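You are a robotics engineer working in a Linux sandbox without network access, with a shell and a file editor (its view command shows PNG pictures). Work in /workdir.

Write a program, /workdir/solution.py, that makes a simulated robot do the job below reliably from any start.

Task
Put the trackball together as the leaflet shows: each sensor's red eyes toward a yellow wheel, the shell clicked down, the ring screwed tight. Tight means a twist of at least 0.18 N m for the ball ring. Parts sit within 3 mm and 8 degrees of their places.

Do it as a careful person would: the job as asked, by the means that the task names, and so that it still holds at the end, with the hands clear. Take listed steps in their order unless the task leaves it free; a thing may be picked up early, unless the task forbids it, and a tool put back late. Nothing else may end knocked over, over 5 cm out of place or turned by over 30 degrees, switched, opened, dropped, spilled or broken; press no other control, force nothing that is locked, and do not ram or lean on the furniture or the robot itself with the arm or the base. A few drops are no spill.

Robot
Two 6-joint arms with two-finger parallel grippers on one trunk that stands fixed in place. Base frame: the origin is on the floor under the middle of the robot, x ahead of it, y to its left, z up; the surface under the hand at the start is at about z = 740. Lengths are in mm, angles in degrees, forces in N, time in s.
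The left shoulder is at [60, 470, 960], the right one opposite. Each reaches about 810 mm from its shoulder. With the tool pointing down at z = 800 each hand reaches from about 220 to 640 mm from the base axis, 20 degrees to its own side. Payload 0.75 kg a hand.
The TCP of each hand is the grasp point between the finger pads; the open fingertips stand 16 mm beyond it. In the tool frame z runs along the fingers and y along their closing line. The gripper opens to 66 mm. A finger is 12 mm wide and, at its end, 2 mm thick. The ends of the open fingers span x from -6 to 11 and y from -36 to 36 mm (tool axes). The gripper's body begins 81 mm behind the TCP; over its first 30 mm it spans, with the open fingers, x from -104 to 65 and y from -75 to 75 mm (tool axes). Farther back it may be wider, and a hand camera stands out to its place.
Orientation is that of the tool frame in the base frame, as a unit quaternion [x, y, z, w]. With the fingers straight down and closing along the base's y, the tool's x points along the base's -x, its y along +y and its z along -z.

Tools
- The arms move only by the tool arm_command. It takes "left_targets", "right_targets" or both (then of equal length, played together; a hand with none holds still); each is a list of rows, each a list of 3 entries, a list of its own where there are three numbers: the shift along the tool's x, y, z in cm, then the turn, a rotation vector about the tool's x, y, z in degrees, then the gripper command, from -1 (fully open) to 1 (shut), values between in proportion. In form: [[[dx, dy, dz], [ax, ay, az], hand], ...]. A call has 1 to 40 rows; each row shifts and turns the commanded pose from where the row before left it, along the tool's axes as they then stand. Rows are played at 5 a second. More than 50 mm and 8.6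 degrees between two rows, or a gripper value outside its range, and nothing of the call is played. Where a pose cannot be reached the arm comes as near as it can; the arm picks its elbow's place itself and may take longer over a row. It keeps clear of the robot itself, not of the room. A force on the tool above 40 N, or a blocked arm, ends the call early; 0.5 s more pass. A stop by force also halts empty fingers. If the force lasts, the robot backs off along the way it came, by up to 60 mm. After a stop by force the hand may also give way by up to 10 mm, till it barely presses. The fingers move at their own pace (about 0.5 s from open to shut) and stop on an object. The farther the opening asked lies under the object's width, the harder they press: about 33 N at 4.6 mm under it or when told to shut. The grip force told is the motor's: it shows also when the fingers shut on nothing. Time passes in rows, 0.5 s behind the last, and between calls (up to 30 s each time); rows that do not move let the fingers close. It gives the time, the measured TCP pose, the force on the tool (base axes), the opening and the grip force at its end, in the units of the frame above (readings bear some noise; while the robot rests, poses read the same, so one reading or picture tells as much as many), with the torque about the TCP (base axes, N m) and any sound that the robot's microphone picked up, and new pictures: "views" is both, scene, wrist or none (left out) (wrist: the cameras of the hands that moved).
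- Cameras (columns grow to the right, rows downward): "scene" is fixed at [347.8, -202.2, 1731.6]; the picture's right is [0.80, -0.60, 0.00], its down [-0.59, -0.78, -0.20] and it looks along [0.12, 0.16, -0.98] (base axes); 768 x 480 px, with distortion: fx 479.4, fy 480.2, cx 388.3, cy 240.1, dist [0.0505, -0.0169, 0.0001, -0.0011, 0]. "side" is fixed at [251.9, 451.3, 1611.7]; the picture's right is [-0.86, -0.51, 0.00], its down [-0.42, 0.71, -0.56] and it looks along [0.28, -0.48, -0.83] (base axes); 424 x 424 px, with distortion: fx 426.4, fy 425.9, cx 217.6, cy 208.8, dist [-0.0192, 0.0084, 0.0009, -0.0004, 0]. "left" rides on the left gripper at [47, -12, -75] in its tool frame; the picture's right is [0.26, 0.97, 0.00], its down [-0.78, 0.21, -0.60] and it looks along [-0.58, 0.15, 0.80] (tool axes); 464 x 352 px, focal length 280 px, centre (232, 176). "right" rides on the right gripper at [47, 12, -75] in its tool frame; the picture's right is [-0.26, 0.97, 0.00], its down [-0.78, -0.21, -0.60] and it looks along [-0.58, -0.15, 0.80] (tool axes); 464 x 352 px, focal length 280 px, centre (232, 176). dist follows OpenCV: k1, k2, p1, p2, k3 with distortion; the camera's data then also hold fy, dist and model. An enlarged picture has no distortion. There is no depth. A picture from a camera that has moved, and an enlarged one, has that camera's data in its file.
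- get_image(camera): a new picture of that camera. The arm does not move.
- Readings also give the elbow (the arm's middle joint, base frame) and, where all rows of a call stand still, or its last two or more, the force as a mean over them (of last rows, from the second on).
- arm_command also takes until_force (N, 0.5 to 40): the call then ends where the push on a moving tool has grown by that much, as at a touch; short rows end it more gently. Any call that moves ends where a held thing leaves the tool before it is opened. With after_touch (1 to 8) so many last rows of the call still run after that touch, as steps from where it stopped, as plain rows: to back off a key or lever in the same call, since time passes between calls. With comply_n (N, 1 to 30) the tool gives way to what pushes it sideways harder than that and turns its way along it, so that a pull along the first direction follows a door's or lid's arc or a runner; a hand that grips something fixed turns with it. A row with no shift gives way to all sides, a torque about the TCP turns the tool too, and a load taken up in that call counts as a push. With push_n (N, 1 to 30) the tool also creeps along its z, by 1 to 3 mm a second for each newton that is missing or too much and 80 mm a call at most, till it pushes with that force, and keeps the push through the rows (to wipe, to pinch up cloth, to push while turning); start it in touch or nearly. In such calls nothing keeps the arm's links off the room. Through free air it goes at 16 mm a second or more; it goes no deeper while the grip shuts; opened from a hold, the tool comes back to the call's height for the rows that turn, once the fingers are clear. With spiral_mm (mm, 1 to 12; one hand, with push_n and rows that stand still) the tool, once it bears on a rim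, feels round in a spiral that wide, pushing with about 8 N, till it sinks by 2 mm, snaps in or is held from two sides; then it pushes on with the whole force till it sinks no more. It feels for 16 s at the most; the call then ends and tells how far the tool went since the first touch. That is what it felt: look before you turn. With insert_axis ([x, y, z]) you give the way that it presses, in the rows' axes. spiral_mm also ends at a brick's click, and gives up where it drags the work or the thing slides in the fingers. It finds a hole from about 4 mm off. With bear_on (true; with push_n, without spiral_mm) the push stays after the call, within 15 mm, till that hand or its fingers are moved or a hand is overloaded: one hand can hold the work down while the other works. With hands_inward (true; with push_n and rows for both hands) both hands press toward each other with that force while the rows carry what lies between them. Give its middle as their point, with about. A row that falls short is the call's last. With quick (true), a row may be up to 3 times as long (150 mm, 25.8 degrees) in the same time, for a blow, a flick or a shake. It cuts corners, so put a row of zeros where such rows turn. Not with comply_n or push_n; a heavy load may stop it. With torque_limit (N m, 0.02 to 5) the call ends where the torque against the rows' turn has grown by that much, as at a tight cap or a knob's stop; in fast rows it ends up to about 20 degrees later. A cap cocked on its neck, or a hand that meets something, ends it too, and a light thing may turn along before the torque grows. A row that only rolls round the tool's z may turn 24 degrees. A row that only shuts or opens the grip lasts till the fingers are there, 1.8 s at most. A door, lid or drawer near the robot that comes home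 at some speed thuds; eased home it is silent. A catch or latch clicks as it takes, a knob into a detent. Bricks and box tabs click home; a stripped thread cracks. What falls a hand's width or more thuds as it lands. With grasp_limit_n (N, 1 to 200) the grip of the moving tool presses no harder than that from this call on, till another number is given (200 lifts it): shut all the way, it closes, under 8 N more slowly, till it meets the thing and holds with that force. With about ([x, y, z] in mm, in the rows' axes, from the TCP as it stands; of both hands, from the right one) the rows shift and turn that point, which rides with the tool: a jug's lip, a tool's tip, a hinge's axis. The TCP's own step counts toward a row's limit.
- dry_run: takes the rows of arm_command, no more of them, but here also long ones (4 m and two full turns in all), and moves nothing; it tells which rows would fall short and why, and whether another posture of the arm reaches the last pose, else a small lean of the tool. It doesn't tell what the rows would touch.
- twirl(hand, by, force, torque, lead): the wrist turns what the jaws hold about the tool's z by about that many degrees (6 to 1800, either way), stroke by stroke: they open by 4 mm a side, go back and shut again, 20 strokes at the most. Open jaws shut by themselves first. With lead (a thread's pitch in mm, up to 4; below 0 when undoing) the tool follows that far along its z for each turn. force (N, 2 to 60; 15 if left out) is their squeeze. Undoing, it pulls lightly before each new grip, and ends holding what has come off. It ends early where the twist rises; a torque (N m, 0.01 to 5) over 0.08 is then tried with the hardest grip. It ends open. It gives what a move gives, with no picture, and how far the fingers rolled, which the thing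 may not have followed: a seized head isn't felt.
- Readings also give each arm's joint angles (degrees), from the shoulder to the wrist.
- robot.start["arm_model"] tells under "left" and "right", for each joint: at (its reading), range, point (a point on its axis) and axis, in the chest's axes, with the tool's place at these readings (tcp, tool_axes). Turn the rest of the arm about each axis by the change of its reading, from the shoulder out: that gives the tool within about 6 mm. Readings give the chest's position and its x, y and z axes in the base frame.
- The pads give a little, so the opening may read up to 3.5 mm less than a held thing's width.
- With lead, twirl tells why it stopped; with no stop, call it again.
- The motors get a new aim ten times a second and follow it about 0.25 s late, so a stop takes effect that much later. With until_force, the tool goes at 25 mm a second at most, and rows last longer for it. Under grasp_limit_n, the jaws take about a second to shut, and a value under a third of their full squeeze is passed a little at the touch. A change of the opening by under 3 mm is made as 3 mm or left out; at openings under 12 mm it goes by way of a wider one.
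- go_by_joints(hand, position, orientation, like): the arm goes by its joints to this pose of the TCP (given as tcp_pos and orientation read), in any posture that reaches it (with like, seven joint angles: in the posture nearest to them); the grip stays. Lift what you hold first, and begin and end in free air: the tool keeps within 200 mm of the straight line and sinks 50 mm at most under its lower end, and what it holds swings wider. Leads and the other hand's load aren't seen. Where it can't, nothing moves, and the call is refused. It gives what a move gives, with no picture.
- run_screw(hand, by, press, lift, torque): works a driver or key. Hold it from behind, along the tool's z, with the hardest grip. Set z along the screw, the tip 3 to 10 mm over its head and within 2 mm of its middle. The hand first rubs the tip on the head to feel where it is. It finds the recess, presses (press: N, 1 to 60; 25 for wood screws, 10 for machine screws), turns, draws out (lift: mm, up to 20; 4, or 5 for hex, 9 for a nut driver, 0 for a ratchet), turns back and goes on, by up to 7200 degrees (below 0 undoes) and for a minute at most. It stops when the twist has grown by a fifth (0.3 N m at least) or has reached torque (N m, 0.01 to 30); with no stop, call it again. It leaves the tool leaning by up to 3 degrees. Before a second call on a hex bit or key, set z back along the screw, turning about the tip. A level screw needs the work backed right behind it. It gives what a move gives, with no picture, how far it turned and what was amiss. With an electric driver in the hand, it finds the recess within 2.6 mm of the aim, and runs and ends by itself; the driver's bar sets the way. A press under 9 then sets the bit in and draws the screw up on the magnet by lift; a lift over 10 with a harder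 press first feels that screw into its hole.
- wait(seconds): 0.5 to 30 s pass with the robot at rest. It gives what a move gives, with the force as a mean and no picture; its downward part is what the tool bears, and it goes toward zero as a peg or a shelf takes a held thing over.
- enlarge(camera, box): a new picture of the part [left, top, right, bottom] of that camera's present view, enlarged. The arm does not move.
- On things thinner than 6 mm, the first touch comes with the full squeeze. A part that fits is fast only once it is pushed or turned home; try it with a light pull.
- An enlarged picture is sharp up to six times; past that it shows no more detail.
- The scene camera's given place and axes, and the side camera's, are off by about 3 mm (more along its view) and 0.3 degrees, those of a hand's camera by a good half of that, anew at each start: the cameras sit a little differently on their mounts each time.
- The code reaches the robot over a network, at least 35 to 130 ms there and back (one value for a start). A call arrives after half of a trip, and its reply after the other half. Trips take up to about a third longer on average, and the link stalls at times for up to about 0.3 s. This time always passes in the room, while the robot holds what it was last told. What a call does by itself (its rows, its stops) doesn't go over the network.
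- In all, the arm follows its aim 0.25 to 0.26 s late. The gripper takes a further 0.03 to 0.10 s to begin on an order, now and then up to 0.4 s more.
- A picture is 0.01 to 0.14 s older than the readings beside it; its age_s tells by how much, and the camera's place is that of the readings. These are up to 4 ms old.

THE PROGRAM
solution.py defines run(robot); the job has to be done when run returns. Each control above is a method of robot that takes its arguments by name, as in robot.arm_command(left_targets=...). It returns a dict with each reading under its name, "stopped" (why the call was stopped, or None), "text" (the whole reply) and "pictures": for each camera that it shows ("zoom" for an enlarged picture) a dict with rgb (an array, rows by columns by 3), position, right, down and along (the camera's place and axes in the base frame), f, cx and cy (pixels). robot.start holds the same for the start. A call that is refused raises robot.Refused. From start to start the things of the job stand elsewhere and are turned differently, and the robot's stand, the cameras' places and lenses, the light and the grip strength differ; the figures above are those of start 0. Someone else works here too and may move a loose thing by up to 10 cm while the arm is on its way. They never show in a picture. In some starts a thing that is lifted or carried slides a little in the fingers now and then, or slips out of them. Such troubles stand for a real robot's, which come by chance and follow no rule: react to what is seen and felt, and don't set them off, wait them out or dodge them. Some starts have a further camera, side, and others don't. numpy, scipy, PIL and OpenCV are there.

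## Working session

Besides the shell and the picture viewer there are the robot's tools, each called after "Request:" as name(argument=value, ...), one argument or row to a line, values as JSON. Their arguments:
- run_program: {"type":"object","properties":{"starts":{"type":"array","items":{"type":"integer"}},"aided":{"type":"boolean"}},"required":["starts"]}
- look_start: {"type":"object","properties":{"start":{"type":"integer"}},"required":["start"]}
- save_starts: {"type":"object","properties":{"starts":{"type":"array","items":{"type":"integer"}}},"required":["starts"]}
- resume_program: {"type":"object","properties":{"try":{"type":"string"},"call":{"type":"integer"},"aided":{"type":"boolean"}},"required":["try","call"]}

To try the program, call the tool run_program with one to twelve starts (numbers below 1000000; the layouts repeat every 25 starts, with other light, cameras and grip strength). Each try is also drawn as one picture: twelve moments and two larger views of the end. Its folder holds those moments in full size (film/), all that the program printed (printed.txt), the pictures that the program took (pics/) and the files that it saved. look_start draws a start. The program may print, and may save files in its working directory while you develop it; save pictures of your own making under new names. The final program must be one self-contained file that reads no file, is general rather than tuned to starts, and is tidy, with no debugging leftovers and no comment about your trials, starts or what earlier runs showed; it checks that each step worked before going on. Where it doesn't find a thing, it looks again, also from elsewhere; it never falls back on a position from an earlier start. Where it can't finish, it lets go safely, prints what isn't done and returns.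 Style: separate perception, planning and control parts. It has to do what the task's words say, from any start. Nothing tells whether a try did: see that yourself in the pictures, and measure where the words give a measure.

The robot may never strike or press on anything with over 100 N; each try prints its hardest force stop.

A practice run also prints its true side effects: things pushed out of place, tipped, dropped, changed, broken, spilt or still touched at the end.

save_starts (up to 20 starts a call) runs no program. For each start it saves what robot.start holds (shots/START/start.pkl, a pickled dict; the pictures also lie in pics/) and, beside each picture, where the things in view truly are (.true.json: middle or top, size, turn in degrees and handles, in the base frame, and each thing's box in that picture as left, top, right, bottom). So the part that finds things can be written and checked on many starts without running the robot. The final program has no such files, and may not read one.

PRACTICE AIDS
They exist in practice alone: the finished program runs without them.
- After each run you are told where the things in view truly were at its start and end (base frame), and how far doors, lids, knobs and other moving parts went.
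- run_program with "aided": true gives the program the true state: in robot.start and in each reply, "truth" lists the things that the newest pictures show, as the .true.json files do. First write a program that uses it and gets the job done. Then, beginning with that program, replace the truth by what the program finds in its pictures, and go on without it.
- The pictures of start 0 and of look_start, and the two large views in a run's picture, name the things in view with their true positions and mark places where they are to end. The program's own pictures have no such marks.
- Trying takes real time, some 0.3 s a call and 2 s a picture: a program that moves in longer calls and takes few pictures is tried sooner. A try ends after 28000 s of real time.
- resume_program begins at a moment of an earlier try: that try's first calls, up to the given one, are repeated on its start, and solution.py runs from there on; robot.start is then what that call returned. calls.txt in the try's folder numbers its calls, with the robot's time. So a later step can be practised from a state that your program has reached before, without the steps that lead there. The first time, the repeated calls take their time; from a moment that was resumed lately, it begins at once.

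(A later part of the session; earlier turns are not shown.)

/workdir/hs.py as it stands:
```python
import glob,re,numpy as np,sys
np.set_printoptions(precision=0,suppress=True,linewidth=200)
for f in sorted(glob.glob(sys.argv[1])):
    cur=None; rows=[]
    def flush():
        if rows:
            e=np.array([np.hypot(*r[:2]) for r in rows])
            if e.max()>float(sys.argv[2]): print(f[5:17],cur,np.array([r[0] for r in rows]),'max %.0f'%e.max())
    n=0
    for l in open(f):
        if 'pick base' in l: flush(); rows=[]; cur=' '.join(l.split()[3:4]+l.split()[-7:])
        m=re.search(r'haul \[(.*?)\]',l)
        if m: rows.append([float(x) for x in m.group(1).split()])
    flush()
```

Request:
run_program(
  starts=[336,337,338,339,340,341,342,344,349,357,359,360],
)

```text
start 336: the program ran to its end; ended at 768 s after 496 calls; force stops 0; side effects: none; picture: runs/069_start336/film.png
truly, at the start (base frame, mm): trackball base middle [508.0, 26.0, 752.0], turned -106.0 degrees; encoder roller middle [548.0, 133.0, 748.0], turned 179.0 degrees; sensor board middle [502.0, 171.0, 762.0], turned -87.0 degrees; encoder roller middle [368.0, 129.0, 748.0], turned -58.0 degrees; sensor board middle [428.0, 167.0, 762.0], turned -87.0 degrees; idler roller middle [494.0, 107.0, 746.0], turned 59.0 degrees; tracker ball middle [507.0, -214.0, 769.0], turned -37.0 degrees; trackball shell middle [455.0, -131.0, 766.0], turned 4.0 degrees; ball ring middle [378.0, -276.0, 753.0], turned -33.0 degrees; roller holder middle [467.0, 221.0, 754.0], turned -87.0 degrees; shell holder middle [470.0, -200.0, 754.0], turned -90.0 degrees; trackball leaflet middle [742.0, 112.0, 873.0], turned -82.0 degrees
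truly, at the end (base frame, mm): trackball base middle [294.0, 28.0, 752.0], turned -106.0 degrees; encoder roller middle [287.0, 7.0, 760.0], turned -16.0 degrees; sensor board middle [258.0, 16.0, 760.0], turned -16.0 degrees; encoder roller middle [331.0, 31.0, 760.0], turned -106.0 degrees; sensor board middle [339.0, 60.0, 760.0], turned -106.0 degrees; idler roller middle [295.0, 45.0, 760.0], turned 29.0 degrees; tracker ball middle [306.0, 25.0, 771.0], turned -9.0 degrees; trackball shell middle [294.0, 28.0, 764.0], turned -106.0 degrees; ball ring middle [306.0, 25.0, 780.0], turned 150.0 degrees; roller holder middle [467.0, 221.0, 754.0], turned -87.0 degrees; shell holder middle [470.0, -200.0, 754.0], turned -90.0 degrees
Setback: the ring is not where it was.
The trackball is assembled.

start 337: the program ran to its end; ended at 849 s after 512 calls; force stops 0; side effects: none; picture: runs/069_start337/film.png
truly, at the start (base frame, mm): trackball base middle [549.0, 41.0, 752.0], turned 14.0 degrees; encoder roller middle [541.0, 384.0, 748.0], turned -62.0 degrees; sensor board middle [552.0, 168.0, 762.0], turned -90.0 degrees; encoder roller middle [404.0, 250.0, 748.0], turned -51.0 degrees; sensor board middle [478.0, 168.0, 762.0], turned -90.0 degrees; idler roller middle [421.0, 189.0, 749.0], turned 163.0 degrees; tracker ball middle [572.0, -304.0, 769.0], turned 119.0 degrees; trackball shell middle [499.0, -140.0, 766.0], turned 175.0 degrees; ball ring middle [430.0, -313.0, 751.0], turned -108.0 degrees; roller holder middle [520.0, 220.0, 754.0], turned -90.0 degrees; shell holder middle [520.0, -200.0, 754.0], turned -90.0 degrees
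truly, at the end (base frame, mm): trackball base middle [302.0, 16.0, 752.0], turned 18.0 degrees; encoder roller middle [278.0, 45.0, 760.0], turned 18.0 degrees; sensor board middle [332.0, -6.0, 760.0], turned 108.0 degrees; encoder roller middle [323.0, 22.0, 760.0], turned 108.0 degrees; sensor board middle [250.0, 35.0, 760.0], turned 18.0 degrees; idler roller middle [288.0, 8.0, 760.0], turned 153.0 degrees; tracker ball middle [298.0, 27.0, 771.0], turned 109.0 degrees; trackball shell middle [302.0, 16.0, 764.0], turned 18.0 degrees; ball ring middle [298.0, 28.0, 780.0], turned 84.0 degrees
Setback: the sensor does not come free.
The trackball is assembled.

start 338: the program ran to its end; ended at 856 s after 520 calls; force stops 0; side effects: none; picture: runs/069_start338/film.png
truly, at the start (base frame, mm): trackball base middle [579.0, -27.0, 752.0], turned -25.0 degrees; encoder roller middle [586.0, 163.0, 758.0], turned -78.0 degrees; sensor board middle [552.0, 118.0, 762.0], turned -90.0 degrees; encoder roller middle [518.0, 208.0, 763.0], turned -90.0 degrees; sensor board middle [478.0, 118.0, 762.0], turned -90.0 degrees; idler roller middle [406.0, 183.0, 746.0], turned 77.0 degrees; tracker ball middle [567.0, -332.0, 773.0], turned -102.0 degrees; trackball shell middle [550.0, -208.0, 766.0], turned -102.0 degrees; ball ring middle [440.0, -323.0, 752.0], turned -89.0 degrees; shell holder middle [547.0, -254.0, 754.0], turned -102.0 degrees; roller holder middle [520.0, 170.0, 754.0], turned -90.0 degrees
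truly, at the end (base frame, mm): trackball base middle [295.0, 17.0, 752.0], turned -30.0 degrees; encoder roller middle [314.0, 6.0, 760.0], turned 60.0 degrees; sensor board middle [299.0, -20.0, 760.0], turned 60.0 degrees; encoder roller middle [301.0, 54.0, 760.0], turned -30.0 degrees; sensor board middle [275.0, 69.0, 760.0], turned -30.0 degrees; idler roller middle [279.0, 23.0, 760.0], turned -75.0 degrees; tracker ball middle [301.0, 28.0, 771.0], turned -101.0 degrees; trackball shell middle [295.0, 17.0, 764.0], turned -30.0 degrees; ball ring middle [301.0, 28.0, 780.0], turned 87.0 degrees
Setback: the right arm was stopped in row 6 (right hand): the held thing left the tool; the commanded pose is now the measured one.
The trackball is assembled.

start 339: the program ran to its end; ended at 736 s after 462 calls; force stops 0; side effects: none; picture: runs/069_start339/film.png
truly, at the start (base frame, mm): trackball base middle [517.0, 21.0, 752.0], turned -95.0 degrees; encoder roller middle [565.0, 258.0, 763.0], turned -90.0 degrees; sensor board middle [552.0, 168.0, 762.0], turned -90.0 degrees; encoder roller middle [518.0, 258.0, 763.0], turned -90.0 degrees; sensor board middle [478.0, 168.0, 762.0], turned -90.0 degrees; idler roller middle [439.0, 164.0, 756.0], turned -75.0 degrees; tracker ball middle [552.0, -238.0, 769.0], turned 64.0 degrees; trackball shell middle [463.0, -169.0, 766.0], turned 107.0 degrees; ball ring middle [439.0, -291.0, 752.0], turned 127.0 degrees; shell holder middle [527.0, -200.0, 754.0], turned -89.0 degrees; roller holder middle [520.0, 220.0, 754.0], turned -90.0 degrees
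truly, at the end (base frame, mm): trackball base middle [291.0, 22.0, 752.0], turned -86.0 degrees; encoder roller middle [325.0, 38.0, 760.0], turned -86.0 degrees; sensor board middle [262.0, -2.0, 760.0], turned 4.0 degrees; encoder roller middle [292.0, 0.0, 760.0], turned 4.0 degrees; sensor board middle [322.0, 68.0, 760.0], turned -86.0 degrees; idler roller middle [287.0, 38.0, 760.0], turned -131.0 degrees; tracker ball middle [303.0, 23.0, 771.0], turned 58.0 degrees; trackball shell middle [291.0, 22.0, 764.0], turned -86.0 degrees; ball ring middle [303.0, 23.0, 780.0], turned -37.0 degrees
The trackball is assembled.

start 340: the program ran to its end; ended at 715 s after 454 calls; force stops 0; side effects: none; picture: runs/069_start340/film.png
truly, at the start (base frame, mm): trackball base middle [473.0, 29.0, 752.0], turned 142.0 degrees; encoder roller middle [560.0, 363.0, 748.0], turned -25.0 degrees; sensor board middle [576.0, 165.0, 762.0], turned -91.0 degrees; encoder roller middle [412.0, 233.0, 748.0], turned 67.0 degrees; sensor board middle [502.0, 166.0, 762.0], turned -91.0 degrees; idler roller middle [514.0, 253.0, 756.0], turned -37.0 degrees; tracker ball middle [606.0, -318.0, 769.0], turned -55.0 degrees; trackball shell middle [485.0, -163.0, 766.0], turned -14.0 degrees; ball ring middle [483.0, -295.0, 754.0], turned -13.0 degrees; roller holder middle [545.0, 218.0, 754.0], turned -91.0 degrees; shell holder middle [564.0, -207.0, 754.0], turned -91.0 degrees
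truly, at the end (base frame, mm): trackball base middle [304.0, 38.0, 752.0], turned 141.0 degrees; encoder roller middle [287.0, 52.0, 760.0], turned -129.0 degrees; sensor board middle [307.0, 75.0, 760.0], turned -129.0 degrees; encoder roller middle [293.0, 2.0, 760.0], turned 141.0 degrees; sensor board middle [316.0, -16.0, 760.0], turned 141.0 degrees; idler roller middle [319.0, 30.0, 760.0], turned -84.0 degrees; tracker ball middle [296.0, 28.0, 771.0], turned -66.0 degrees; trackball shell middle [304.0, 38.0, 764.0], turned 141.0 degrees; ball ring middle [296.0, 28.0, 780.0], turned 179.0 degrees
The trackball is assembled.

start 341: the program ran to its end; ended at 728 s after 457 calls; force stops 0; side effects: none; picture: runs/069_start341/film.png
truly, at the start (base frame, mm): trackball base middle [540.0, 40.0, 752.0], turned -104.0 degrees; encoder roller middle [522.0, 202.0, 758.0], turned -4.0 degrees; sensor board middle [540.0, 166.0, 762.0], turned -91.0 degrees; encoder roller middle [499.0, 363.0, 748.0], turned -25.0 degrees; sensor board middle [466.0, 167.0, 762.0], turned -91.0 degrees; idler roller middle [431.0, 282.0, 756.0], turned -57.0 degrees; tracker ball middle [556.0, -278.0, 773.0], turned -97.0 degrees; trackball shell middle [470.0, -129.0, 764.0], turned -55.0 degrees; ball ring middle [443.0, -288.0, 753.0], turned -48.0 degrees; roller holder middle [509.0, 219.0, 754.0], turned -91.0 degrees; shell holder middle [529.0, -202.0, 754.0], turned -97.0 degrees
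truly, at the end (base frame, mm): trackball base middle [273.0, 40.0, 752.0], turned -100.0 degrees; encoder roller middle [310.0, 46.0, 760.0], turned -100.0 degrees; sensor board middle [315.0, 76.0, 760.0], turned -100.0 degrees; encoder roller middle [269.0, 18.0, 760.0], turned -10.0 degrees; sensor board middle [239.0, 23.0, 760.0], turned -10.0 degrees; idler roller middle [273.0, 56.0, 760.0], turned -145.0 degrees; tracker ball middle [286.0, 37.0, 771.0], turned -107.0 degrees; trackball shell middle [273.0, 40.0, 764.0], turned -100.0 degrees; ball ring middle [286.0, 37.0, 780.0], turned 146.0 degrees
The trackball is assembled.

start 342: the program ran to its end; ended at 816 s after 483 calls; force stops 0; side effects: none; picture: runs/069_start342/film.png
truly, at the start (base frame, mm): trackball base middle [514.0, 33.0, 752.0], turned 139.0 degrees; encoder roller middle [565.0, 279.0, 748.0], turned 97.0 degrees; sensor board middle [502.0, 168.0, 762.0], turned -90.0 degrees; encoder roller middle [360.0, 182.0, 748.0], turned 69.0 degrees; sensor board middle [428.0, 168.0, 762.0], turned -90.0 degrees; idler roller middle [395.0, 243.0, 756.0], turned 52.0 degrees; tracker ball middle [500.0, -317.0, 769.0], turned 9.0 degrees; trackball shell middle [399.0, -148.0, 765.0], turned 164.0 degrees; ball ring middle [415.0, -272.0, 755.0], turned 86.0 degrees; shell holder middle [462.0, -207.0, 754.0], turned -94.0 degrees; roller holder middle [470.0, 220.0, 754.0], turned -90.0 degrees; trackball leaflet middle [715.0, -3.0, 873.0], turned -90.0 degrees
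truly, at the end (base frame, mm): trackball base middle [310.0, 40.0, 752.0], turned 143.0 degrees; sensor board middle [323.0, -13.0, 760.0], turned 143.0 degrees; encoder roller middle [299.0, 5.0, 760.0], turned 143.0 degrees; sensor board middle [311.0, 78.0, 760.0], turned -127.0 degrees; idler roller middle [324.0, 33.0, 760.0], turned 98.0 degrees; tracker ball middle [302.0, 30.0, 771.0], turned 7.0 degrees; trackball shell middle [310.0, 40.0, 764.0], turned 143.0 degrees; ball ring middle [302.0, 30.0, 780.0], turned -105.0 degrees; shell holder middle [462.0, -207.0, 754.0], turned -94.0 degrees; roller holder middle [470.0, 219.0, 754.0], turned -90.0 degrees
The trackball is assembled.

start 344: the program ran to its end; ended at 749 s after 467 calls; force stops 0; side effects: none; picture: runs/069_start344/film.png
truly, at the start (base frame, mm): trackball base middle [569.0, -24.0, 752.0], turned 103.0 degrees; encoder roller middle [453.0, 281.0, 748.0], turned -5.0 degrees; sensor board middle [573.0, 120.0, 762.0], turned -80.0 degrees; encoder roller middle [505.0, 143.0, 758.0], turned -161.0 degrees; sensor board middle [500.0, 107.0, 762.0], turned -80.0 degrees; idler roller middle [534.0, 56.0, 746.0], turned -27.0 degrees; tracker ball middle [566.0, -293.0, 769.0], turned 5.0 degrees; trackball shell middle [494.0, -179.0, 766.0], turned 76.0 degrees; ball ring middle [465.0, -348.0, 755.0], turned -138.0 degrees; shell holder middle [520.0, -250.0, 754.0], turned -90.0 degrees; roller holder middle [532.0, 166.0, 754.0], turned -80.0 degrees; trackball leaflet middle [793.0, -63.0, 873.0], turned -99.0 degrees
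truly, at the end (base frame, mm): trackball base middle [312.0, 39.0, 752.0], turned 97.0 degrees; encoder roller middle [310.0, 61.0, 760.0], turned -173.0 degrees; sensor board middle [340.0, 64.0, 760.0], turned -173.0 degrees; encoder roller middle [280.0, 21.0, 760.0], turned 98.0 degrees; sensor board middle [284.0, -8.0, 760.0], turned 97.0 degrees; idler roller middle [317.0, 23.0, 760.0], turned -128.0 degrees; tracker ball middle [300.0, 37.0, 771.0], turned 12.0 degrees; trackball shell middle [312.0, 39.0, 764.0], turned 97.0 degrees; ball ring middle [300.0, 37.0, 780.0], turned 33.0 degrees
The trackball is assembled.

start 349: the program ran to its end; ended at 773 s after 489 calls; force stops 0; side effects: none; picture: runs/069_start349/film.png
truly, at the start (base frame, mm): trackball base middle [530.0, 14.0, 752.0], turned -85.0 degrees; encoder roller middle [539.0, 216.0, 758.0], turned -40.0 degrees; sensor board middle [545.0, 148.0, 762.0], turned -97.0 degrees; encoder roller middle [442.0, 308.0, 748.0], turned 38.0 degrees; sensor board middle [472.0, 157.0, 762.0], turned -97.0 degrees; idler roller middle [555.0, 283.0, 756.0], turned -23.0 degrees; tracker ball middle [545.0, -274.0, 773.0], turned -93.0 degrees; trackball shell middle [474.0, -133.0, 766.0], turned 79.0 degrees; ball ring middle [440.0, -276.0, 755.0], turned 170.0 degrees; roller holder middle [520.0, 204.0, 754.0], turned -97.0 degrees; shell holder middle [513.0, -201.0, 754.0], turned -93.0 degrees
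truly, at the end (base frame, mm): trackball base middle [288.0, 30.0, 752.0], turned -82.0 degrees; encoder roller middle [320.0, 48.0, 760.0], turned -82.0 degrees; sensor board middle [260.0, 4.0, 760.0], turned 8.0 degrees; encoder roller middle [291.0, 7.0, 760.0], turned 8.0 degrees; sensor board middle [316.0, 77.0, 760.0], turned -82.0 degrees; idler roller middle [282.0, 45.0, 760.0], turned 53.0 degrees; tracker ball middle [300.0, 31.0, 771.0], turned -83.0 degrees; trackball shell middle [288.0, 30.0, 764.0], turned -82.0 degrees; ball ring middle [300.0, 31.0, 780.0], turned -23.0 degrees
The trackball is assembled.

start 357: the program ran to its end; ended at 839 s after 523 calls; force stops 0; side effects: none; picture: runs/069_start357/film.png
truly, at the start (base frame, mm): trackball base middle [551.0, -22.0, 752.0], turned -98.0 degrees; encoder roller middle [582.0, 232.0, 758.0], turned 88.0 degrees; sensor board middle [552.0, 118.0, 762.0], turned -90.0 degrees; encoder roller middle [518.0, 208.0, 763.0], turned -90.0 degrees; sensor board middle [478.0, 118.0, 762.0], turned -90.0 degrees; idler roller middle [440.0, 75.0, 751.0], turned 65.0 degrees; tracker ball middle [567.0, -313.0, 773.0], turned -77.0 degrees; trackball shell middle [478.0, -202.0, 766.0], turned 152.0 degrees; ball ring middle [445.0, -354.0, 753.0], turned -5.0 degrees; roller holder middle [520.0, 170.0, 754.0], turned -90.0 degrees; shell holder middle [516.0, -251.0, 754.0], turned -77.0 degrees
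truly, at the end (base frame, mm): trackball base middle [282.0, 34.0, 752.0], turned -103.0 degrees; encoder roller middle [277.0, 12.0, 760.0], turned -13.0 degrees; sensor board middle [247.0, 19.0, 760.0], turned -13.0 degrees; encoder roller middle [319.0, 38.0, 760.0], turned -103.0 degrees; sensor board middle [325.0, 68.0, 760.0], turned -103.0 degrees; idler roller middle [282.0, 49.0, 760.0], turned 32.0 degrees; tracker ball middle [294.0, 31.0, 771.0], turned -90.0 degrees; trackball shell middle [282.0, 34.0, 764.0], turned -103.0 degrees; ball ring middle [294.0, 31.0, 780.0], turned 173.0 degrees
Setback: the grip on the encoder roller failed.
The trackball is assembled.

start 359: the program ran to its end; ended at 785 s after 487 calls; force stops 0; side effects: none; picture: runs/069_start359/film.png
truly, at the start (base frame, mm): trackball base middle [554.0, 23.0, 752.0], turned -102.0 degrees; encoder roller middle [515.0, 314.0, 752.0], turned 142.0 degrees; sensor board middle [552.0, 170.0, 762.0], turned -86.0 degrees; encoder roller middle [479.0, 240.0, 758.0], turned 117.0 degrees; sensor board middle [479.0, 165.0, 762.0], turned -86.0 degrees; idler roller middle [479.0, 80.0, 746.0], turned -174.0 degrees; tracker ball middle [559.0, -302.0, 769.0], turned 87.0 degrees; trackball shell middle [543.0, -152.0, 766.0], turned -96.0 degrees; ball ring middle [495.0, -261.0, 755.0], turned 84.0 degrees; roller holder middle [517.0, 220.0, 754.0], turned -86.0 degrees; shell holder middle [544.0, -198.0, 754.0], turned -96.0 degrees
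truly, at the end (base frame, mm): trackball base middle [278.0, 29.0, 752.0], turned -100.0 degrees; encoder roller middle [314.0, 35.0, 760.0], turned -100.0 degrees; sensor board middle [244.0, 13.0, 760.0], turned -10.0 degrees; encoder roller middle [274.0, 7.0, 760.0], turned -10.0 degrees; sensor board middle [320.0, 65.0, 760.0], turned -100.0 degrees; idler roller middle [277.0, 45.0, 760.0], turned -145.0 degrees; tracker ball middle [290.0, 27.0, 771.0], turned 78.0 degrees; trackball shell middle [278.0, 29.0, 764.0], turned -100.0 degrees; ball ring middle [290.0, 27.0, 780.0], turned -96.0 degrees
The trackball is assembled.

start 360: the program ran to its end; ended at 913 s after 560 calls; force stops 0; side effects: none; picture: runs/069_start360/film.png
truly, at the start (base frame, mm): trackball base middle [578.0, 31.0, 752.0], turned -35.0 degrees; encoder roller middle [564.0, 258.0, 758.0], turned 23.0 degrees; sensor board middle [552.0, 167.0, 762.0], turned -90.0 degrees; encoder roller middle [535.0, 338.0, 748.0], turned -164.0 degrees; sensor board middle [478.0, 167.0, 762.0], turned -90.0 degrees; idler roller middle [492.0, 207.0, 756.0], turned -161.0 degrees; tracker ball middle [568.0, -304.0, 772.0], turned 141.0 degrees; trackball shell middle [514.0, -171.0, 766.0], turned -96.0 degrees; ball ring middle [446.0, -317.0, 755.0], turned -155.0 degrees; shell holder middle [516.0, -217.0, 754.0], turned -96.0 degrees; roller holder middle [520.0, 220.0, 754.0], turned -90.0 degrees
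truly, at the end (base frame, mm): trackball base middle [292.0, 17.0, 752.0], turned -17.0 degrees; encoder roller middle [313.0, 10.0, 760.0], turned 73.0 degrees; sensor board middle [304.0, -19.0, 760.0], turned 73.0 degrees; encoder roller middle [291.0, 54.0, 760.0], turned -17.0 degrees; sensor board middle [261.0, 63.0, 760.0], turned -17.0 degrees; idler roller middle [276.0, 18.0, 760.0], turned 118.0 degrees; tracker ball middle [296.0, 29.0, 771.0], turned 155.0 degrees; trackball shell middle [292.0, 17.0, 764.0], turned -18.0 degrees; ball ring middle [296.0, 29.0, 780.0], turned 38.0 degrees
Setback: the grip on the base failed.
Setback: the left arm was stopped in row 6 (left hand): the held thing left the tool; the commanded pose is now the measured one.
The trackball is assembled.
```

```bash
cd /workdir && cp -r src src_ctx15a; python hs.py 'runs/069_*/log.txt' 0; for s in 338 360; do echo == $s; grep -vE "try|joint|elbow|right_|chest|left_" runs/069_start$s/log.txt | sed -n '/pick base/,/Setback: the [lr]/p' | head -60 | cut -c1-200; done; grep -E "seat |encoder roller r" runs/069_start342/log.txt | cut -c1-150
```

```text
069_start336 left w 40.2 53.2 prog 1.0 tilt 18 [-1. -1. -0. -1.  1.  1.  1.  1.  0.  3.  1.  3.] max 3
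069_start337 left w 7.65 20.65 prog 1.0 tilt 24 [ 1. -1. -1. -1. -0.  0. -1. -1. -1. -0.  1. -1. -2. -1.] max 3
069_start338 right w 7.65 20.65 prog 0.6 tilt 30 [-3. -2. -2. -3. -1.  1.] max 4
069_start338 left w 12.7 25.7 prog 1.0 tilt 10 [ 2. -1. -2. -2. -1. -1. -0.  0. -0. -0. -1.] max 2
069_start339 left w 7.65 20.65 prog 1.0 tilt 18 [-1. -1.  1. -0.  0.  1.  3.  1.  2.  0. -1.  1. -0.] max 3
069_start340 left w 12.7 25.7 prog 1.0 tilt 24 [ 0. -0. -1.  0. -1.  1. -1.  3.  1.  0.] max 3
069_start341 left w 7.65 20.65 prog 1.0 tilt 24 [ 0. -1. -0. -1.  0. -1. -0.  3.  2.  1.  2.  1. -0.  1.  0.] max 3
069_start342 left w 2.3 15.3 prog 1.0 tilt 0 [ 2. -0.  1.  0. -0. -1. -3. -3. -1. -0. -0. -0.] max 3
069_start344 right w 12.7 25.7 prog 1.0 tilt 24 [-0. -0. -1. -1.  0.  0.  2.  1.  1.  4.  3.  3. -7. -3. -1.] max 8
069_start349 left w 7.65 20.65 prog 0.6 tilt 24 [ 1. -1. -2. -1. -0.  0. -1.  2.] max 2
069_start349 left w 12.7 25.7 prog 1.0 tilt 0 [ 1.  6.  1. -1. -2. -1. -2.] max 7
069_start357 right w 2.3 15.3 prog 0.6 tilt 10 [ 2.  2. -0. -1. -0. -1. -1.  1.  0.] max 2
069_start357 right w 12.7 25.7 prog 1.0 tilt 0 [ 6.  4. -5. -1. -6.  3.  0.] max 7
069_start359 left w 7.65 20.65 prog 0.6 tilt 24 [-1.  1.  1. -0. -2. -2. -1. -0.  0.] max 3
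069_start359 left w 40.2 53.2 prog 1.0 tilt 0 [4. 3. 2. 1. 1. 1. 4.] max 4
069_start360 left w 2.3 15.3 prog 0.6 tilt 18 [-0.  1. -1.  0.] max 2
069_start360 left w 12.7 25.7 prog 1.0 tilt 10 [ 0. -0. -2. -2. -2. -3. -0. -1. -1. -2.  1. -2. -1.] max 3
== 338
  30 pick base right [582.0 -26.0 740.1 | -0.1 -0.0 yaw -25.3] cost 72 w 7.65 20.65 prog 0.6 tilt 30
  34   see#2 base r12 s0.81 l0.87 /1 n366 (-0.10 0.10 0.07 | -0.2 -0.2 0.1)
  34    base [582.2 -25.5 740.1 | 0.0 -0.1 yaw -25.3] [ 0.68 -0.25 -0.04 -1.15 -1.24  0.1 ]
  41    settled 3 (-0.10 0.28 1.47 | -0.1 -0.2 -0.0)
  42       sink (7.52 -0.38 -8.03 | 0.1 0.3 0.1) lag 4.0 [-2.7 -3.1  2.1]
  44       sink (2.59 -0.12 -2.31 | -0.1 -0.1 0.1) lag 0.6 [-7.8 -8.   2.5]
  45       sink (1.94 -0.41 -0.72 | 0.1 0.3 0.1) lag 2.2 [3.9 2.9 0.4]
  46       sink (1.84 -0.41 -0.55 | 0.1 0.3 0.1) lag 3.6 [1.1 0.9 2.1]
  47       sink (-0.53 -0.10 2.21 | 0.1 0.1 0.1) lag 1.4 [-7.9 -8.4  3. ]
  47    at (-0.53 -0.10 2.21 | 0.1 0.1 0.1)
  49    width 7.4
  51       haul [-2.75  2.22 -0.07] [-0.22  0.18  0.  ] [17.7  7.2 -2. ] 7.5
  53       haul [-1.71  3.16  0.5 ] [-0.36  0.43  0.  ] [17.1  5.8 -1.7] 7.4
  55       haul [-1.99  3.65  0.46] [-0.52  0.72  0.  ] [14.5  3.9 -2. ] 7.5
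  57       haul [-3.04  2.12  0.43] [-0.76  0.89  0.  ] [13.7  2.4 -1. ] 7.3
  59       haul [-0.52 -0.32  0.49] [-0.8   0.87  0.  ] [13.7  3.6 -0.1] 7.3
  60       haul [ 0.63 -1.46  0.23] [-0.75  0.75  0.  ] [14.   3.2  0.7] 7.3
  63 Setback: the right arm was stopped in row 6 (right hand): the held thing left the tool; the commanded pose is now the measured one.
 100 pick base left [467.6 -11.3 740.2 | 0.0 -0.0 yaw -31.8] cost 19 w 12.7 25.7 prog 1.0 tilt 10
 104   see#4 base r12 s0.85 l0.93 /1 n376 (0.33 0.03 -0.00 | -0.1 -0.1 -0.0)
 104    base [467.7 -11.1 740.0 | 0.1 -0.1 yaw -31.8] [-0.28 -0.1   0.02 -0.07  2.36 -4.95]
 113    settled 4 (0.21 0.59 -0.94 | -0.1 -0.1 -0.1)
 114       sink (-1.11 0.44 -9.65 | -0.1 -0.1 -0.1) lag 0.8 [-3.4  4.6  1.7]
 116       sink (0.93 0.08 -3.86 | 0.1 0.2 -0.1) lag -1.3 [-5.9  6.4  3. ]
 117       sink (-0.38 0.81 -2.06 | -0.1 -0.1 -0.1) lag 0.8 [-0.2  0.5  2.6]
 119       sink (0.30 0.75 0.56 | -0.1 -0.1 -0.2) lag 0.2 [ 0.8 -1.   3.1]
 119    at (0.30 0.75 0.56 | -0.1 -0.1 -0.2)
 120    width 12.5
 122       haul [ 1.5   1.73 -0.71] [0.12 0.14 0.  ] [17.  -7.2 -3.1] 12.8
 124       haul [-0.75  1.68 -1.26] [0.06 0.27 0.  ] [11.7 -3.6 -2.5] 12.8
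 126       haul [-2.06  1.19 -1.54] [-0.1   0.37  0.  ] [14.2 -9.2 -2.5] 12.7
 128       haul [-2.39  0.13 -1.64] [-0.3   0.38  0.  ] [14.6 -7.2 -2. ] 12.7
 129       haul [-0.95  0.35 -2.23] [-0.37  0.41  0.  ] [12.5 -7.1 -1.6] 12.7
 131       haul [-1.34  0.38 -2.44] [-0.48  0.44  0.  ] [14.  -7.4 -1.3] 12.7
 133       haul [-0.35  0.97 -2.73] [-0.51  0.51  0.  ] [13.9 -5.5 -1.8] 12.7
 135       haul [ 0.5   0.78 -3.01] [-0.47  0.58  0.  ] [12.6 -6.   0.2] 12.7
 137       haul [-0.19  1.01 -3.07] [-0.48  0.66  0.  ] [11.1 -8.6 -3.4] 12.7
 138       haul [-0.49  0.71 -3.42] [-0.52  0.72  0.  ] [11.2 -7.1 -1.2] 12.7
 140       haul [-0.98  0.4  -3.69] [-0.6   0.75  0.  ] [12.2 -6.3 -0.7] 12.7
 147   see#5 base r12 s0.81 l1.00 /2 n366 (2.35 0.21 -0.40 | 0.1 -0.1 2.7)
 147    base [291.2 16.8 739.9 | 0.1 0.0 yaw -29.1] [-0.28 -0.11 -0.04 -0.01  2.48 -4.94]
 157   see#6 roller holder r16 s0.72 l0.88 /1 n322 (1.46 -4.63 -1.42 | -0.6 -0.3 0.6)
 157   see#7 encoder roller r18 s0.91 l0.78 /5 n366 (3.40 -3.36 8.44 | 2.1 -1.2 0.5)
 157 pick encoder roller left [515.7 209.4 763.1 | 1.2 -0.0 yaw -89.6] cost 1 w 12.0 24 prog 1 tilt 1
 159   see#8 encoder roller r6 s0.88 l0.83 /3 n390 (0.34 -0.19 0.12 | -0.5 0.4 -0.3)
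 166    settled 3 (0.04 -0.33 0.14 | 0.1 -0.0 0.1)
 167       sink (0.20 -0.96 -6.76 | 0.3 -0.0 0.2) lag -1.1 [-2.7  1.3  2.5]
 169       sink (-0.27 -0.26 -3.22 | 0.0 -0.1 0.3) lag -0.6 [ 1.8 -1.4  2.1]
 170       sink (-0.28 -0.13 -0.99 | -0.1 -0.2 0.3) lag 0.4 [-0.1 -0.1  3.5]
 171       sink (-0.27 -0.02 -0.09 | -0.1 -0.2 0.3) lag 0.5 [0.1 0.  2.5]
 171    at (-0.27 -0.02 -0.09 | -0.1 -0.2 0.3)
 173    width 10.6
 176    lifted [ 0.66 -0.04 -2.22] [ 1.5  0.3 -4.4]
 176   see#9 encoder roller r5 s0.85 l0.92 /1 n321 (-0.13 0.16 0.33 | -1.6 0.3 0.4)
 176 seat encoder roller left
 186   see#10 base r12 s0.82 l0.82 /2 n372 (3.60 1.91 1.22 | 0.2 -0.3 -0.3)
 186    base [294.2 17.2 740.1 | 0.1 0.1 yaw -29.3] [-0.49  0.03 -0.4  -0.03  2.54 -5.18]
 188   see#11 base r12 s0.87 l0.85 /1 n394 (0.11 -0.12 0.10 | -0.2 0.1 -0.0)
 188    base [294.3 17.1 740.1 | -0.0 -0.0 yaw -29.3] [-0.49  0.05 -0.41 -0.07  2.56 -5.17]
 188   see#12 encoder roller r5 s0.87 l0.95 /1 n334 (-0.10 -0.01 0.31 | -0.6 0.2 -0.1)
== 360
  23 pick base left [579.6 29.7 740.0 | 0.0 0.0 yaw -34.9] cost 94 w 30.2 43.2 prog 0.6 tilt 18
  26   see#2 base r12 s0.86 l0.82 /2 n388 (0.18 -0.11 0.11 | 0.0 0.1 -0.1)
  26    base [579.7 29.4 740.0 | -0.0 0.0 yaw -34.9] [ 0.03 -0.05 -0.22  0.2   0.23 -2.65]
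  28    settled 1 (0.11 0.17 1.51 | -0.2 -0.2 -0.2)
  30       sink (-2.53 0.11 -8.04 | -0.2 -0.2 -0.2) lag 1.9 [-4.   3.2  3.3]
  32       sink (-0.34 0.18 -3.26 | -0.1 0.0 -0.3) lag 0.7 [-4.3  3.5  3.8]
  33       sink (-0.64 0.14 -3.17 | -0.1 -0.1 -0.0) lag 3.9 [-9.2  7.1  6. ]
  34       sink (-0.72 0.15 -2.93 | -0.0 0.1 -0.2) lag 6.9 [-3.7  3.8 11. ]
  34    width 42.9
  34 Setback: the grip on the base failed.
  45 survey scene shell(517 -173 748;-96)4.0 base(582 29 740;-35)2.2 leaflet(698 101 740;-94)1.9 roller h(525 218 740;-90)1.8 shell ho(517 -218 740;-96)4.2 ball(571 -306 769;2)2.5 ring(448 -319 750;0)
  59   see#3 base r30 s0.82 l0.91 /3 n368 (-1.80 -1.18 0.14 | -0.0 0.1 0.3)
  59    base [580.2 29.8 740.0 | 0.0 0.0 yaw -35.1] [-0.06  0.02 -0.31  0.28  0.14 -3.02]
  59 pick base left [580.2 29.8 740.0 | 0.0 0.0 yaw -35.1] cost 111 w 2.3 15.3 prog 0.6 tilt 18
  62   see#4 base r12 s0.83 l1.00 /2 n371 (0.33 0.09 -0.01 | -0.0 -0.3 -0.2)
  62    base [580.1 30.1 740.0 | 0.2 -0.0 yaw -35.3] [-0.06  0.01 -0.35  0.27  0.36 -2.99]
  70    settled 4 (0.24 0.54 1.26 | -0.0 0.0 0.4)
  72       sink (-3.50 0.42 -8.36 | -0.1 -0.2 0.4) lag 2.3 [ 2.7 -1.4  2.5]
  74       sink (-2.05 0.63 -5.15 | -0.1 -0.2 0.4) lag 2.8 [-1.4  1.1  2.8]
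  75       sink (0.51 0.63 0.13 | -0.2 0.1 0.4) lag 1.0 [-5.8  4.3  3.5]
  75    at (0.51 0.63 0.13 | -0.2 0.1 0.4)
  77    width 1.8
  78       haul [-0.23 -1.58  0.14] [-0.02 -0.13  0.  ] [18.1 -5.9 -2.4] 2.1
  80       haul [ 0.6 -2.  -0. ] [ 0.03 -0.29  0.  ] [15.  -3.1 -2.3] 2.7
  82       haul [-1.37 -1.51  0.14] [-0.08 -0.41  0.  ] [16.  -5.6 -3. ] 3.3
  84       haul [ 0.24 -1.24 -0.01] [-0.06 -0.51  0.  ] [15.8 -3.6 -3.5] 3.9
  86 Setback: the left arm was stopped in row 6 (left hand): the held thing left the tool; the commanded pose is now the measured one.
 115 pick base left [511.7 27.0 740.0 | 0.0 -0.0 yaw -22.4] cost 18 w 12.7 25.7 prog 1.0 tilt 10
 119   see#6 base r12 s0.85 l0.96 /1 n372 (0.04 -0.14 0.28 | -0.0 0.1 0.0)
 119    base [511.8 26.8 740.1 | -0.0 -0.0 yaw -22.3] [-0.19  0.05 -0.48  0.3   0.39 -3.06]
 130    settled 5 (-0.30 -0.52 -0.55 | 0.2 0.0 0.5)
 132       sink (-1.08 -0.55 -8.43 | 0.3 0.2 0.4) lag -0.1 [-0.2 -0.1  2.2]
 133       sink (0.05 -0.42 -4.15 | 0.2 0.2 0.4) lag -0.5 [-3.3  3.7  2. ]
 135       sink (2.79 -1.34 1.78 | 0.3 0.6 0.2) lag -2.8 [-9.9  8.9  3.6]
 135    at (2.79 -1.34 1.78 | 0.3 0.6 0.2)
 136    width 12.6
 138       haul [ 0.22  0.55 -0.82] [0.02 0.04 0.  ] [15.7 -7.1 -2.8] 12.9
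 140       haul [-0.46  0.99 -1.28] [-0.02  0.12  0.  ] [16.  -5.9 -2.9] 12.9
 142       haul [-2.33  0.53 -1.64] [-0.21  0.17  0.  ] [15.5 -6.8 -2.7] 12.6
 144       haul [-1.9   0.21 -2.  ] [-0.36  0.18  0.  ] [15.4 -5.9 -1.7] 12.9
 146       haul [-1.82  0.25 -2.26] [-0.5  0.2  0. ] [14.1 -4.5 -1.6] 12.9
 147       haul [-2.97  1.03 -2.73] [-0.74  0.28  0.  ] [12.1 -0.6 -0.5] 12.6
 149       haul [-0.04  1.66 -2.69] [-0.74  0.42  0.  ] [13.2 -4.3 -1.9] 12.6
 151       haul [-0.69  1.31 -2.84] [-0.8   0.52  0.  ] [13.7 -4.3 -0.8] 12.6
 153       haul [-0.99  1.3  -3.01] [-0.88  0.63  0.  ] [13.8 -4.3 -0.4] 12.6
 155       haul [-1.6   1.55 -3.09] [-1.01  0.75  0.  ] [13.4 -3.1 -1. ] 12.6
 156       haul [ 0.73  0.99 -3.15] [-0.95  0.83  0.  ] [10.4 -0.3  2.8] 12.9
 158       haul [-1.55  1.43 -3.12] [-1.07  0.94  0.  ] [11.3 -1.9  2.2] 12.6
 160       haul [-0.98  1.   -3.29] [-1.15  1.02  0.  ] [12.3  0.2  3. ] 12.6
 167   see#7 base r12 s0.85 l0.92 /1 n377 (2.47 0.86 -0.90 | 0.1 0.0 5.0)
 167    base [294.0 15.1 739.9 | 0.0 0.0 yaw -17.3] [-0.19  0.02 -0.54  0.32  0.37 -3.05]
 179   see#8 roller holder r16 s0.88 l1.00 /1 n348 (-1.94 -0.94 0.75 | 1.3 -0.2 0.2)
 179   see#9 encoder roller r18 s0.88 l0.75 /5 n397 (0.69 -1.89 -0.77 | -0.2 6.4 -2.1)
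 179    rested 1.572879675255308 [538.4 337.8 748.0 | -6.4 -0.1 yaw -163.6]
 179 pick encoder roller left [538.1 337.6 748.0 | -6.5 -0.2 yaw -163.6] cost 3 w 12.0 24 prog 1 tilt 6
 182   see#10 encoder roller r6 s0.93 l0.72 /1 n419 (-0.91 -0.37 -0.67 | 1.1 0.0 0.1)
 184    settled 1 (-0.29 -0.35 -0.86 | 0.1 0.1 -0.1)
 186       sink (-1.49 0.08 -7.91 | 0.2 -0.2 -0.4) lag -0.9 [ 0.9 -0.7  2.2]
 187       sink (-0.71 0.16 -3.43 | 0.2 -0.3 -0.3) lag -1.4 [ 1.3 -0.4  2.7]
 189       sink (0.38 0.45 1.21 | 0.0 -0.2 -0.3) lag -2.6 [-0.4 -0.8  2.3]
  94   see#5 encoder roller r18 s0.92 l0.73 /5 n416 (1.31 1.18 0.35 | 0.2 6.7 2.0)
  97   see#6 encoder roller r6 s0.95 l0.68 /2 n429 (-1.26 0.13 -0.26 | 0.2 0.2 -0.1)
 112   see#7 encoder roller r5 s0.94 l0.62 /1 n283 (-1.16 -0.09 1.45 | -0.2 -0.5 -0.6)
 112 seat encoder roller left
 126   see#10 encoder roller r5 s0.94 l0.68 /1 n283 (0.20 0.00 0.19 | 0.2 -0.8 0.3)
 152   see#12 encoder roller r4 s0.85 l0.66 /2 n319 (-0.02 -0.47 -0.13 | -0.1 0.2 -0.1)
 163   see#14 encoder roller r18 s0.78 l0.90 /5 n293 (-4.51 -3.21 5.76 | 0.1 6.3 -1.1)
 168   see#15 encoder roller r6 s0.73 l0.73 /1 n267 (-0.40 -0.63 0.26 | -0.1 1.0 -0.3)
 187   see#16 encoder roller r5 s0.87 l0.84 /1 n390 (0.09 1.47 0.59 | -0.6 1.7 -0.3)
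 224   see#17 encoder roller r18 s0.88 l0.94 /5 n388 (-0.17 1.87 -0.20 | 0.1 5.6 -0.3)
 227   see#18 encoder roller r6 s0.91 l0.91 /1 n399 (0.26 -0.30 0.54 | 0.0 -0.1 -0.0)
 242   see#19 encoder roller r5 s0.86 l0.95 /1 n324 (-0.34 0.17 0.87 | 0.7 -0.1 0.1)
 242 seat encoder roller left
 256   see#22 encoder roller r5 s0.87 l0.94 /1 n333 (-0.19 -0.07 0.51 | -0.3 0.8 -0.1)
 274   see#24 encoder roller r4 s0.89 l0.93 /1 n360 (0.22 0.35 -0.61 | 0.5 -0.6 -0.0)
 301 seat idler roller left
 371 seat sensor left
 452 seat sensor left
 495   see#56 encoder roller r4 s0.81 l0.68 /2 n267 (-0.04 -0.27 0.11 | 1.2 -0.0 0.1)
 495   see#57 encoder roller r4 s0.96 l0.77 /2 n366 (0.19 0.44 -0.01 | 0.1 0.4 0.0)
 539 seat shell right
 613 seat ball right
 666 seat ring right
```

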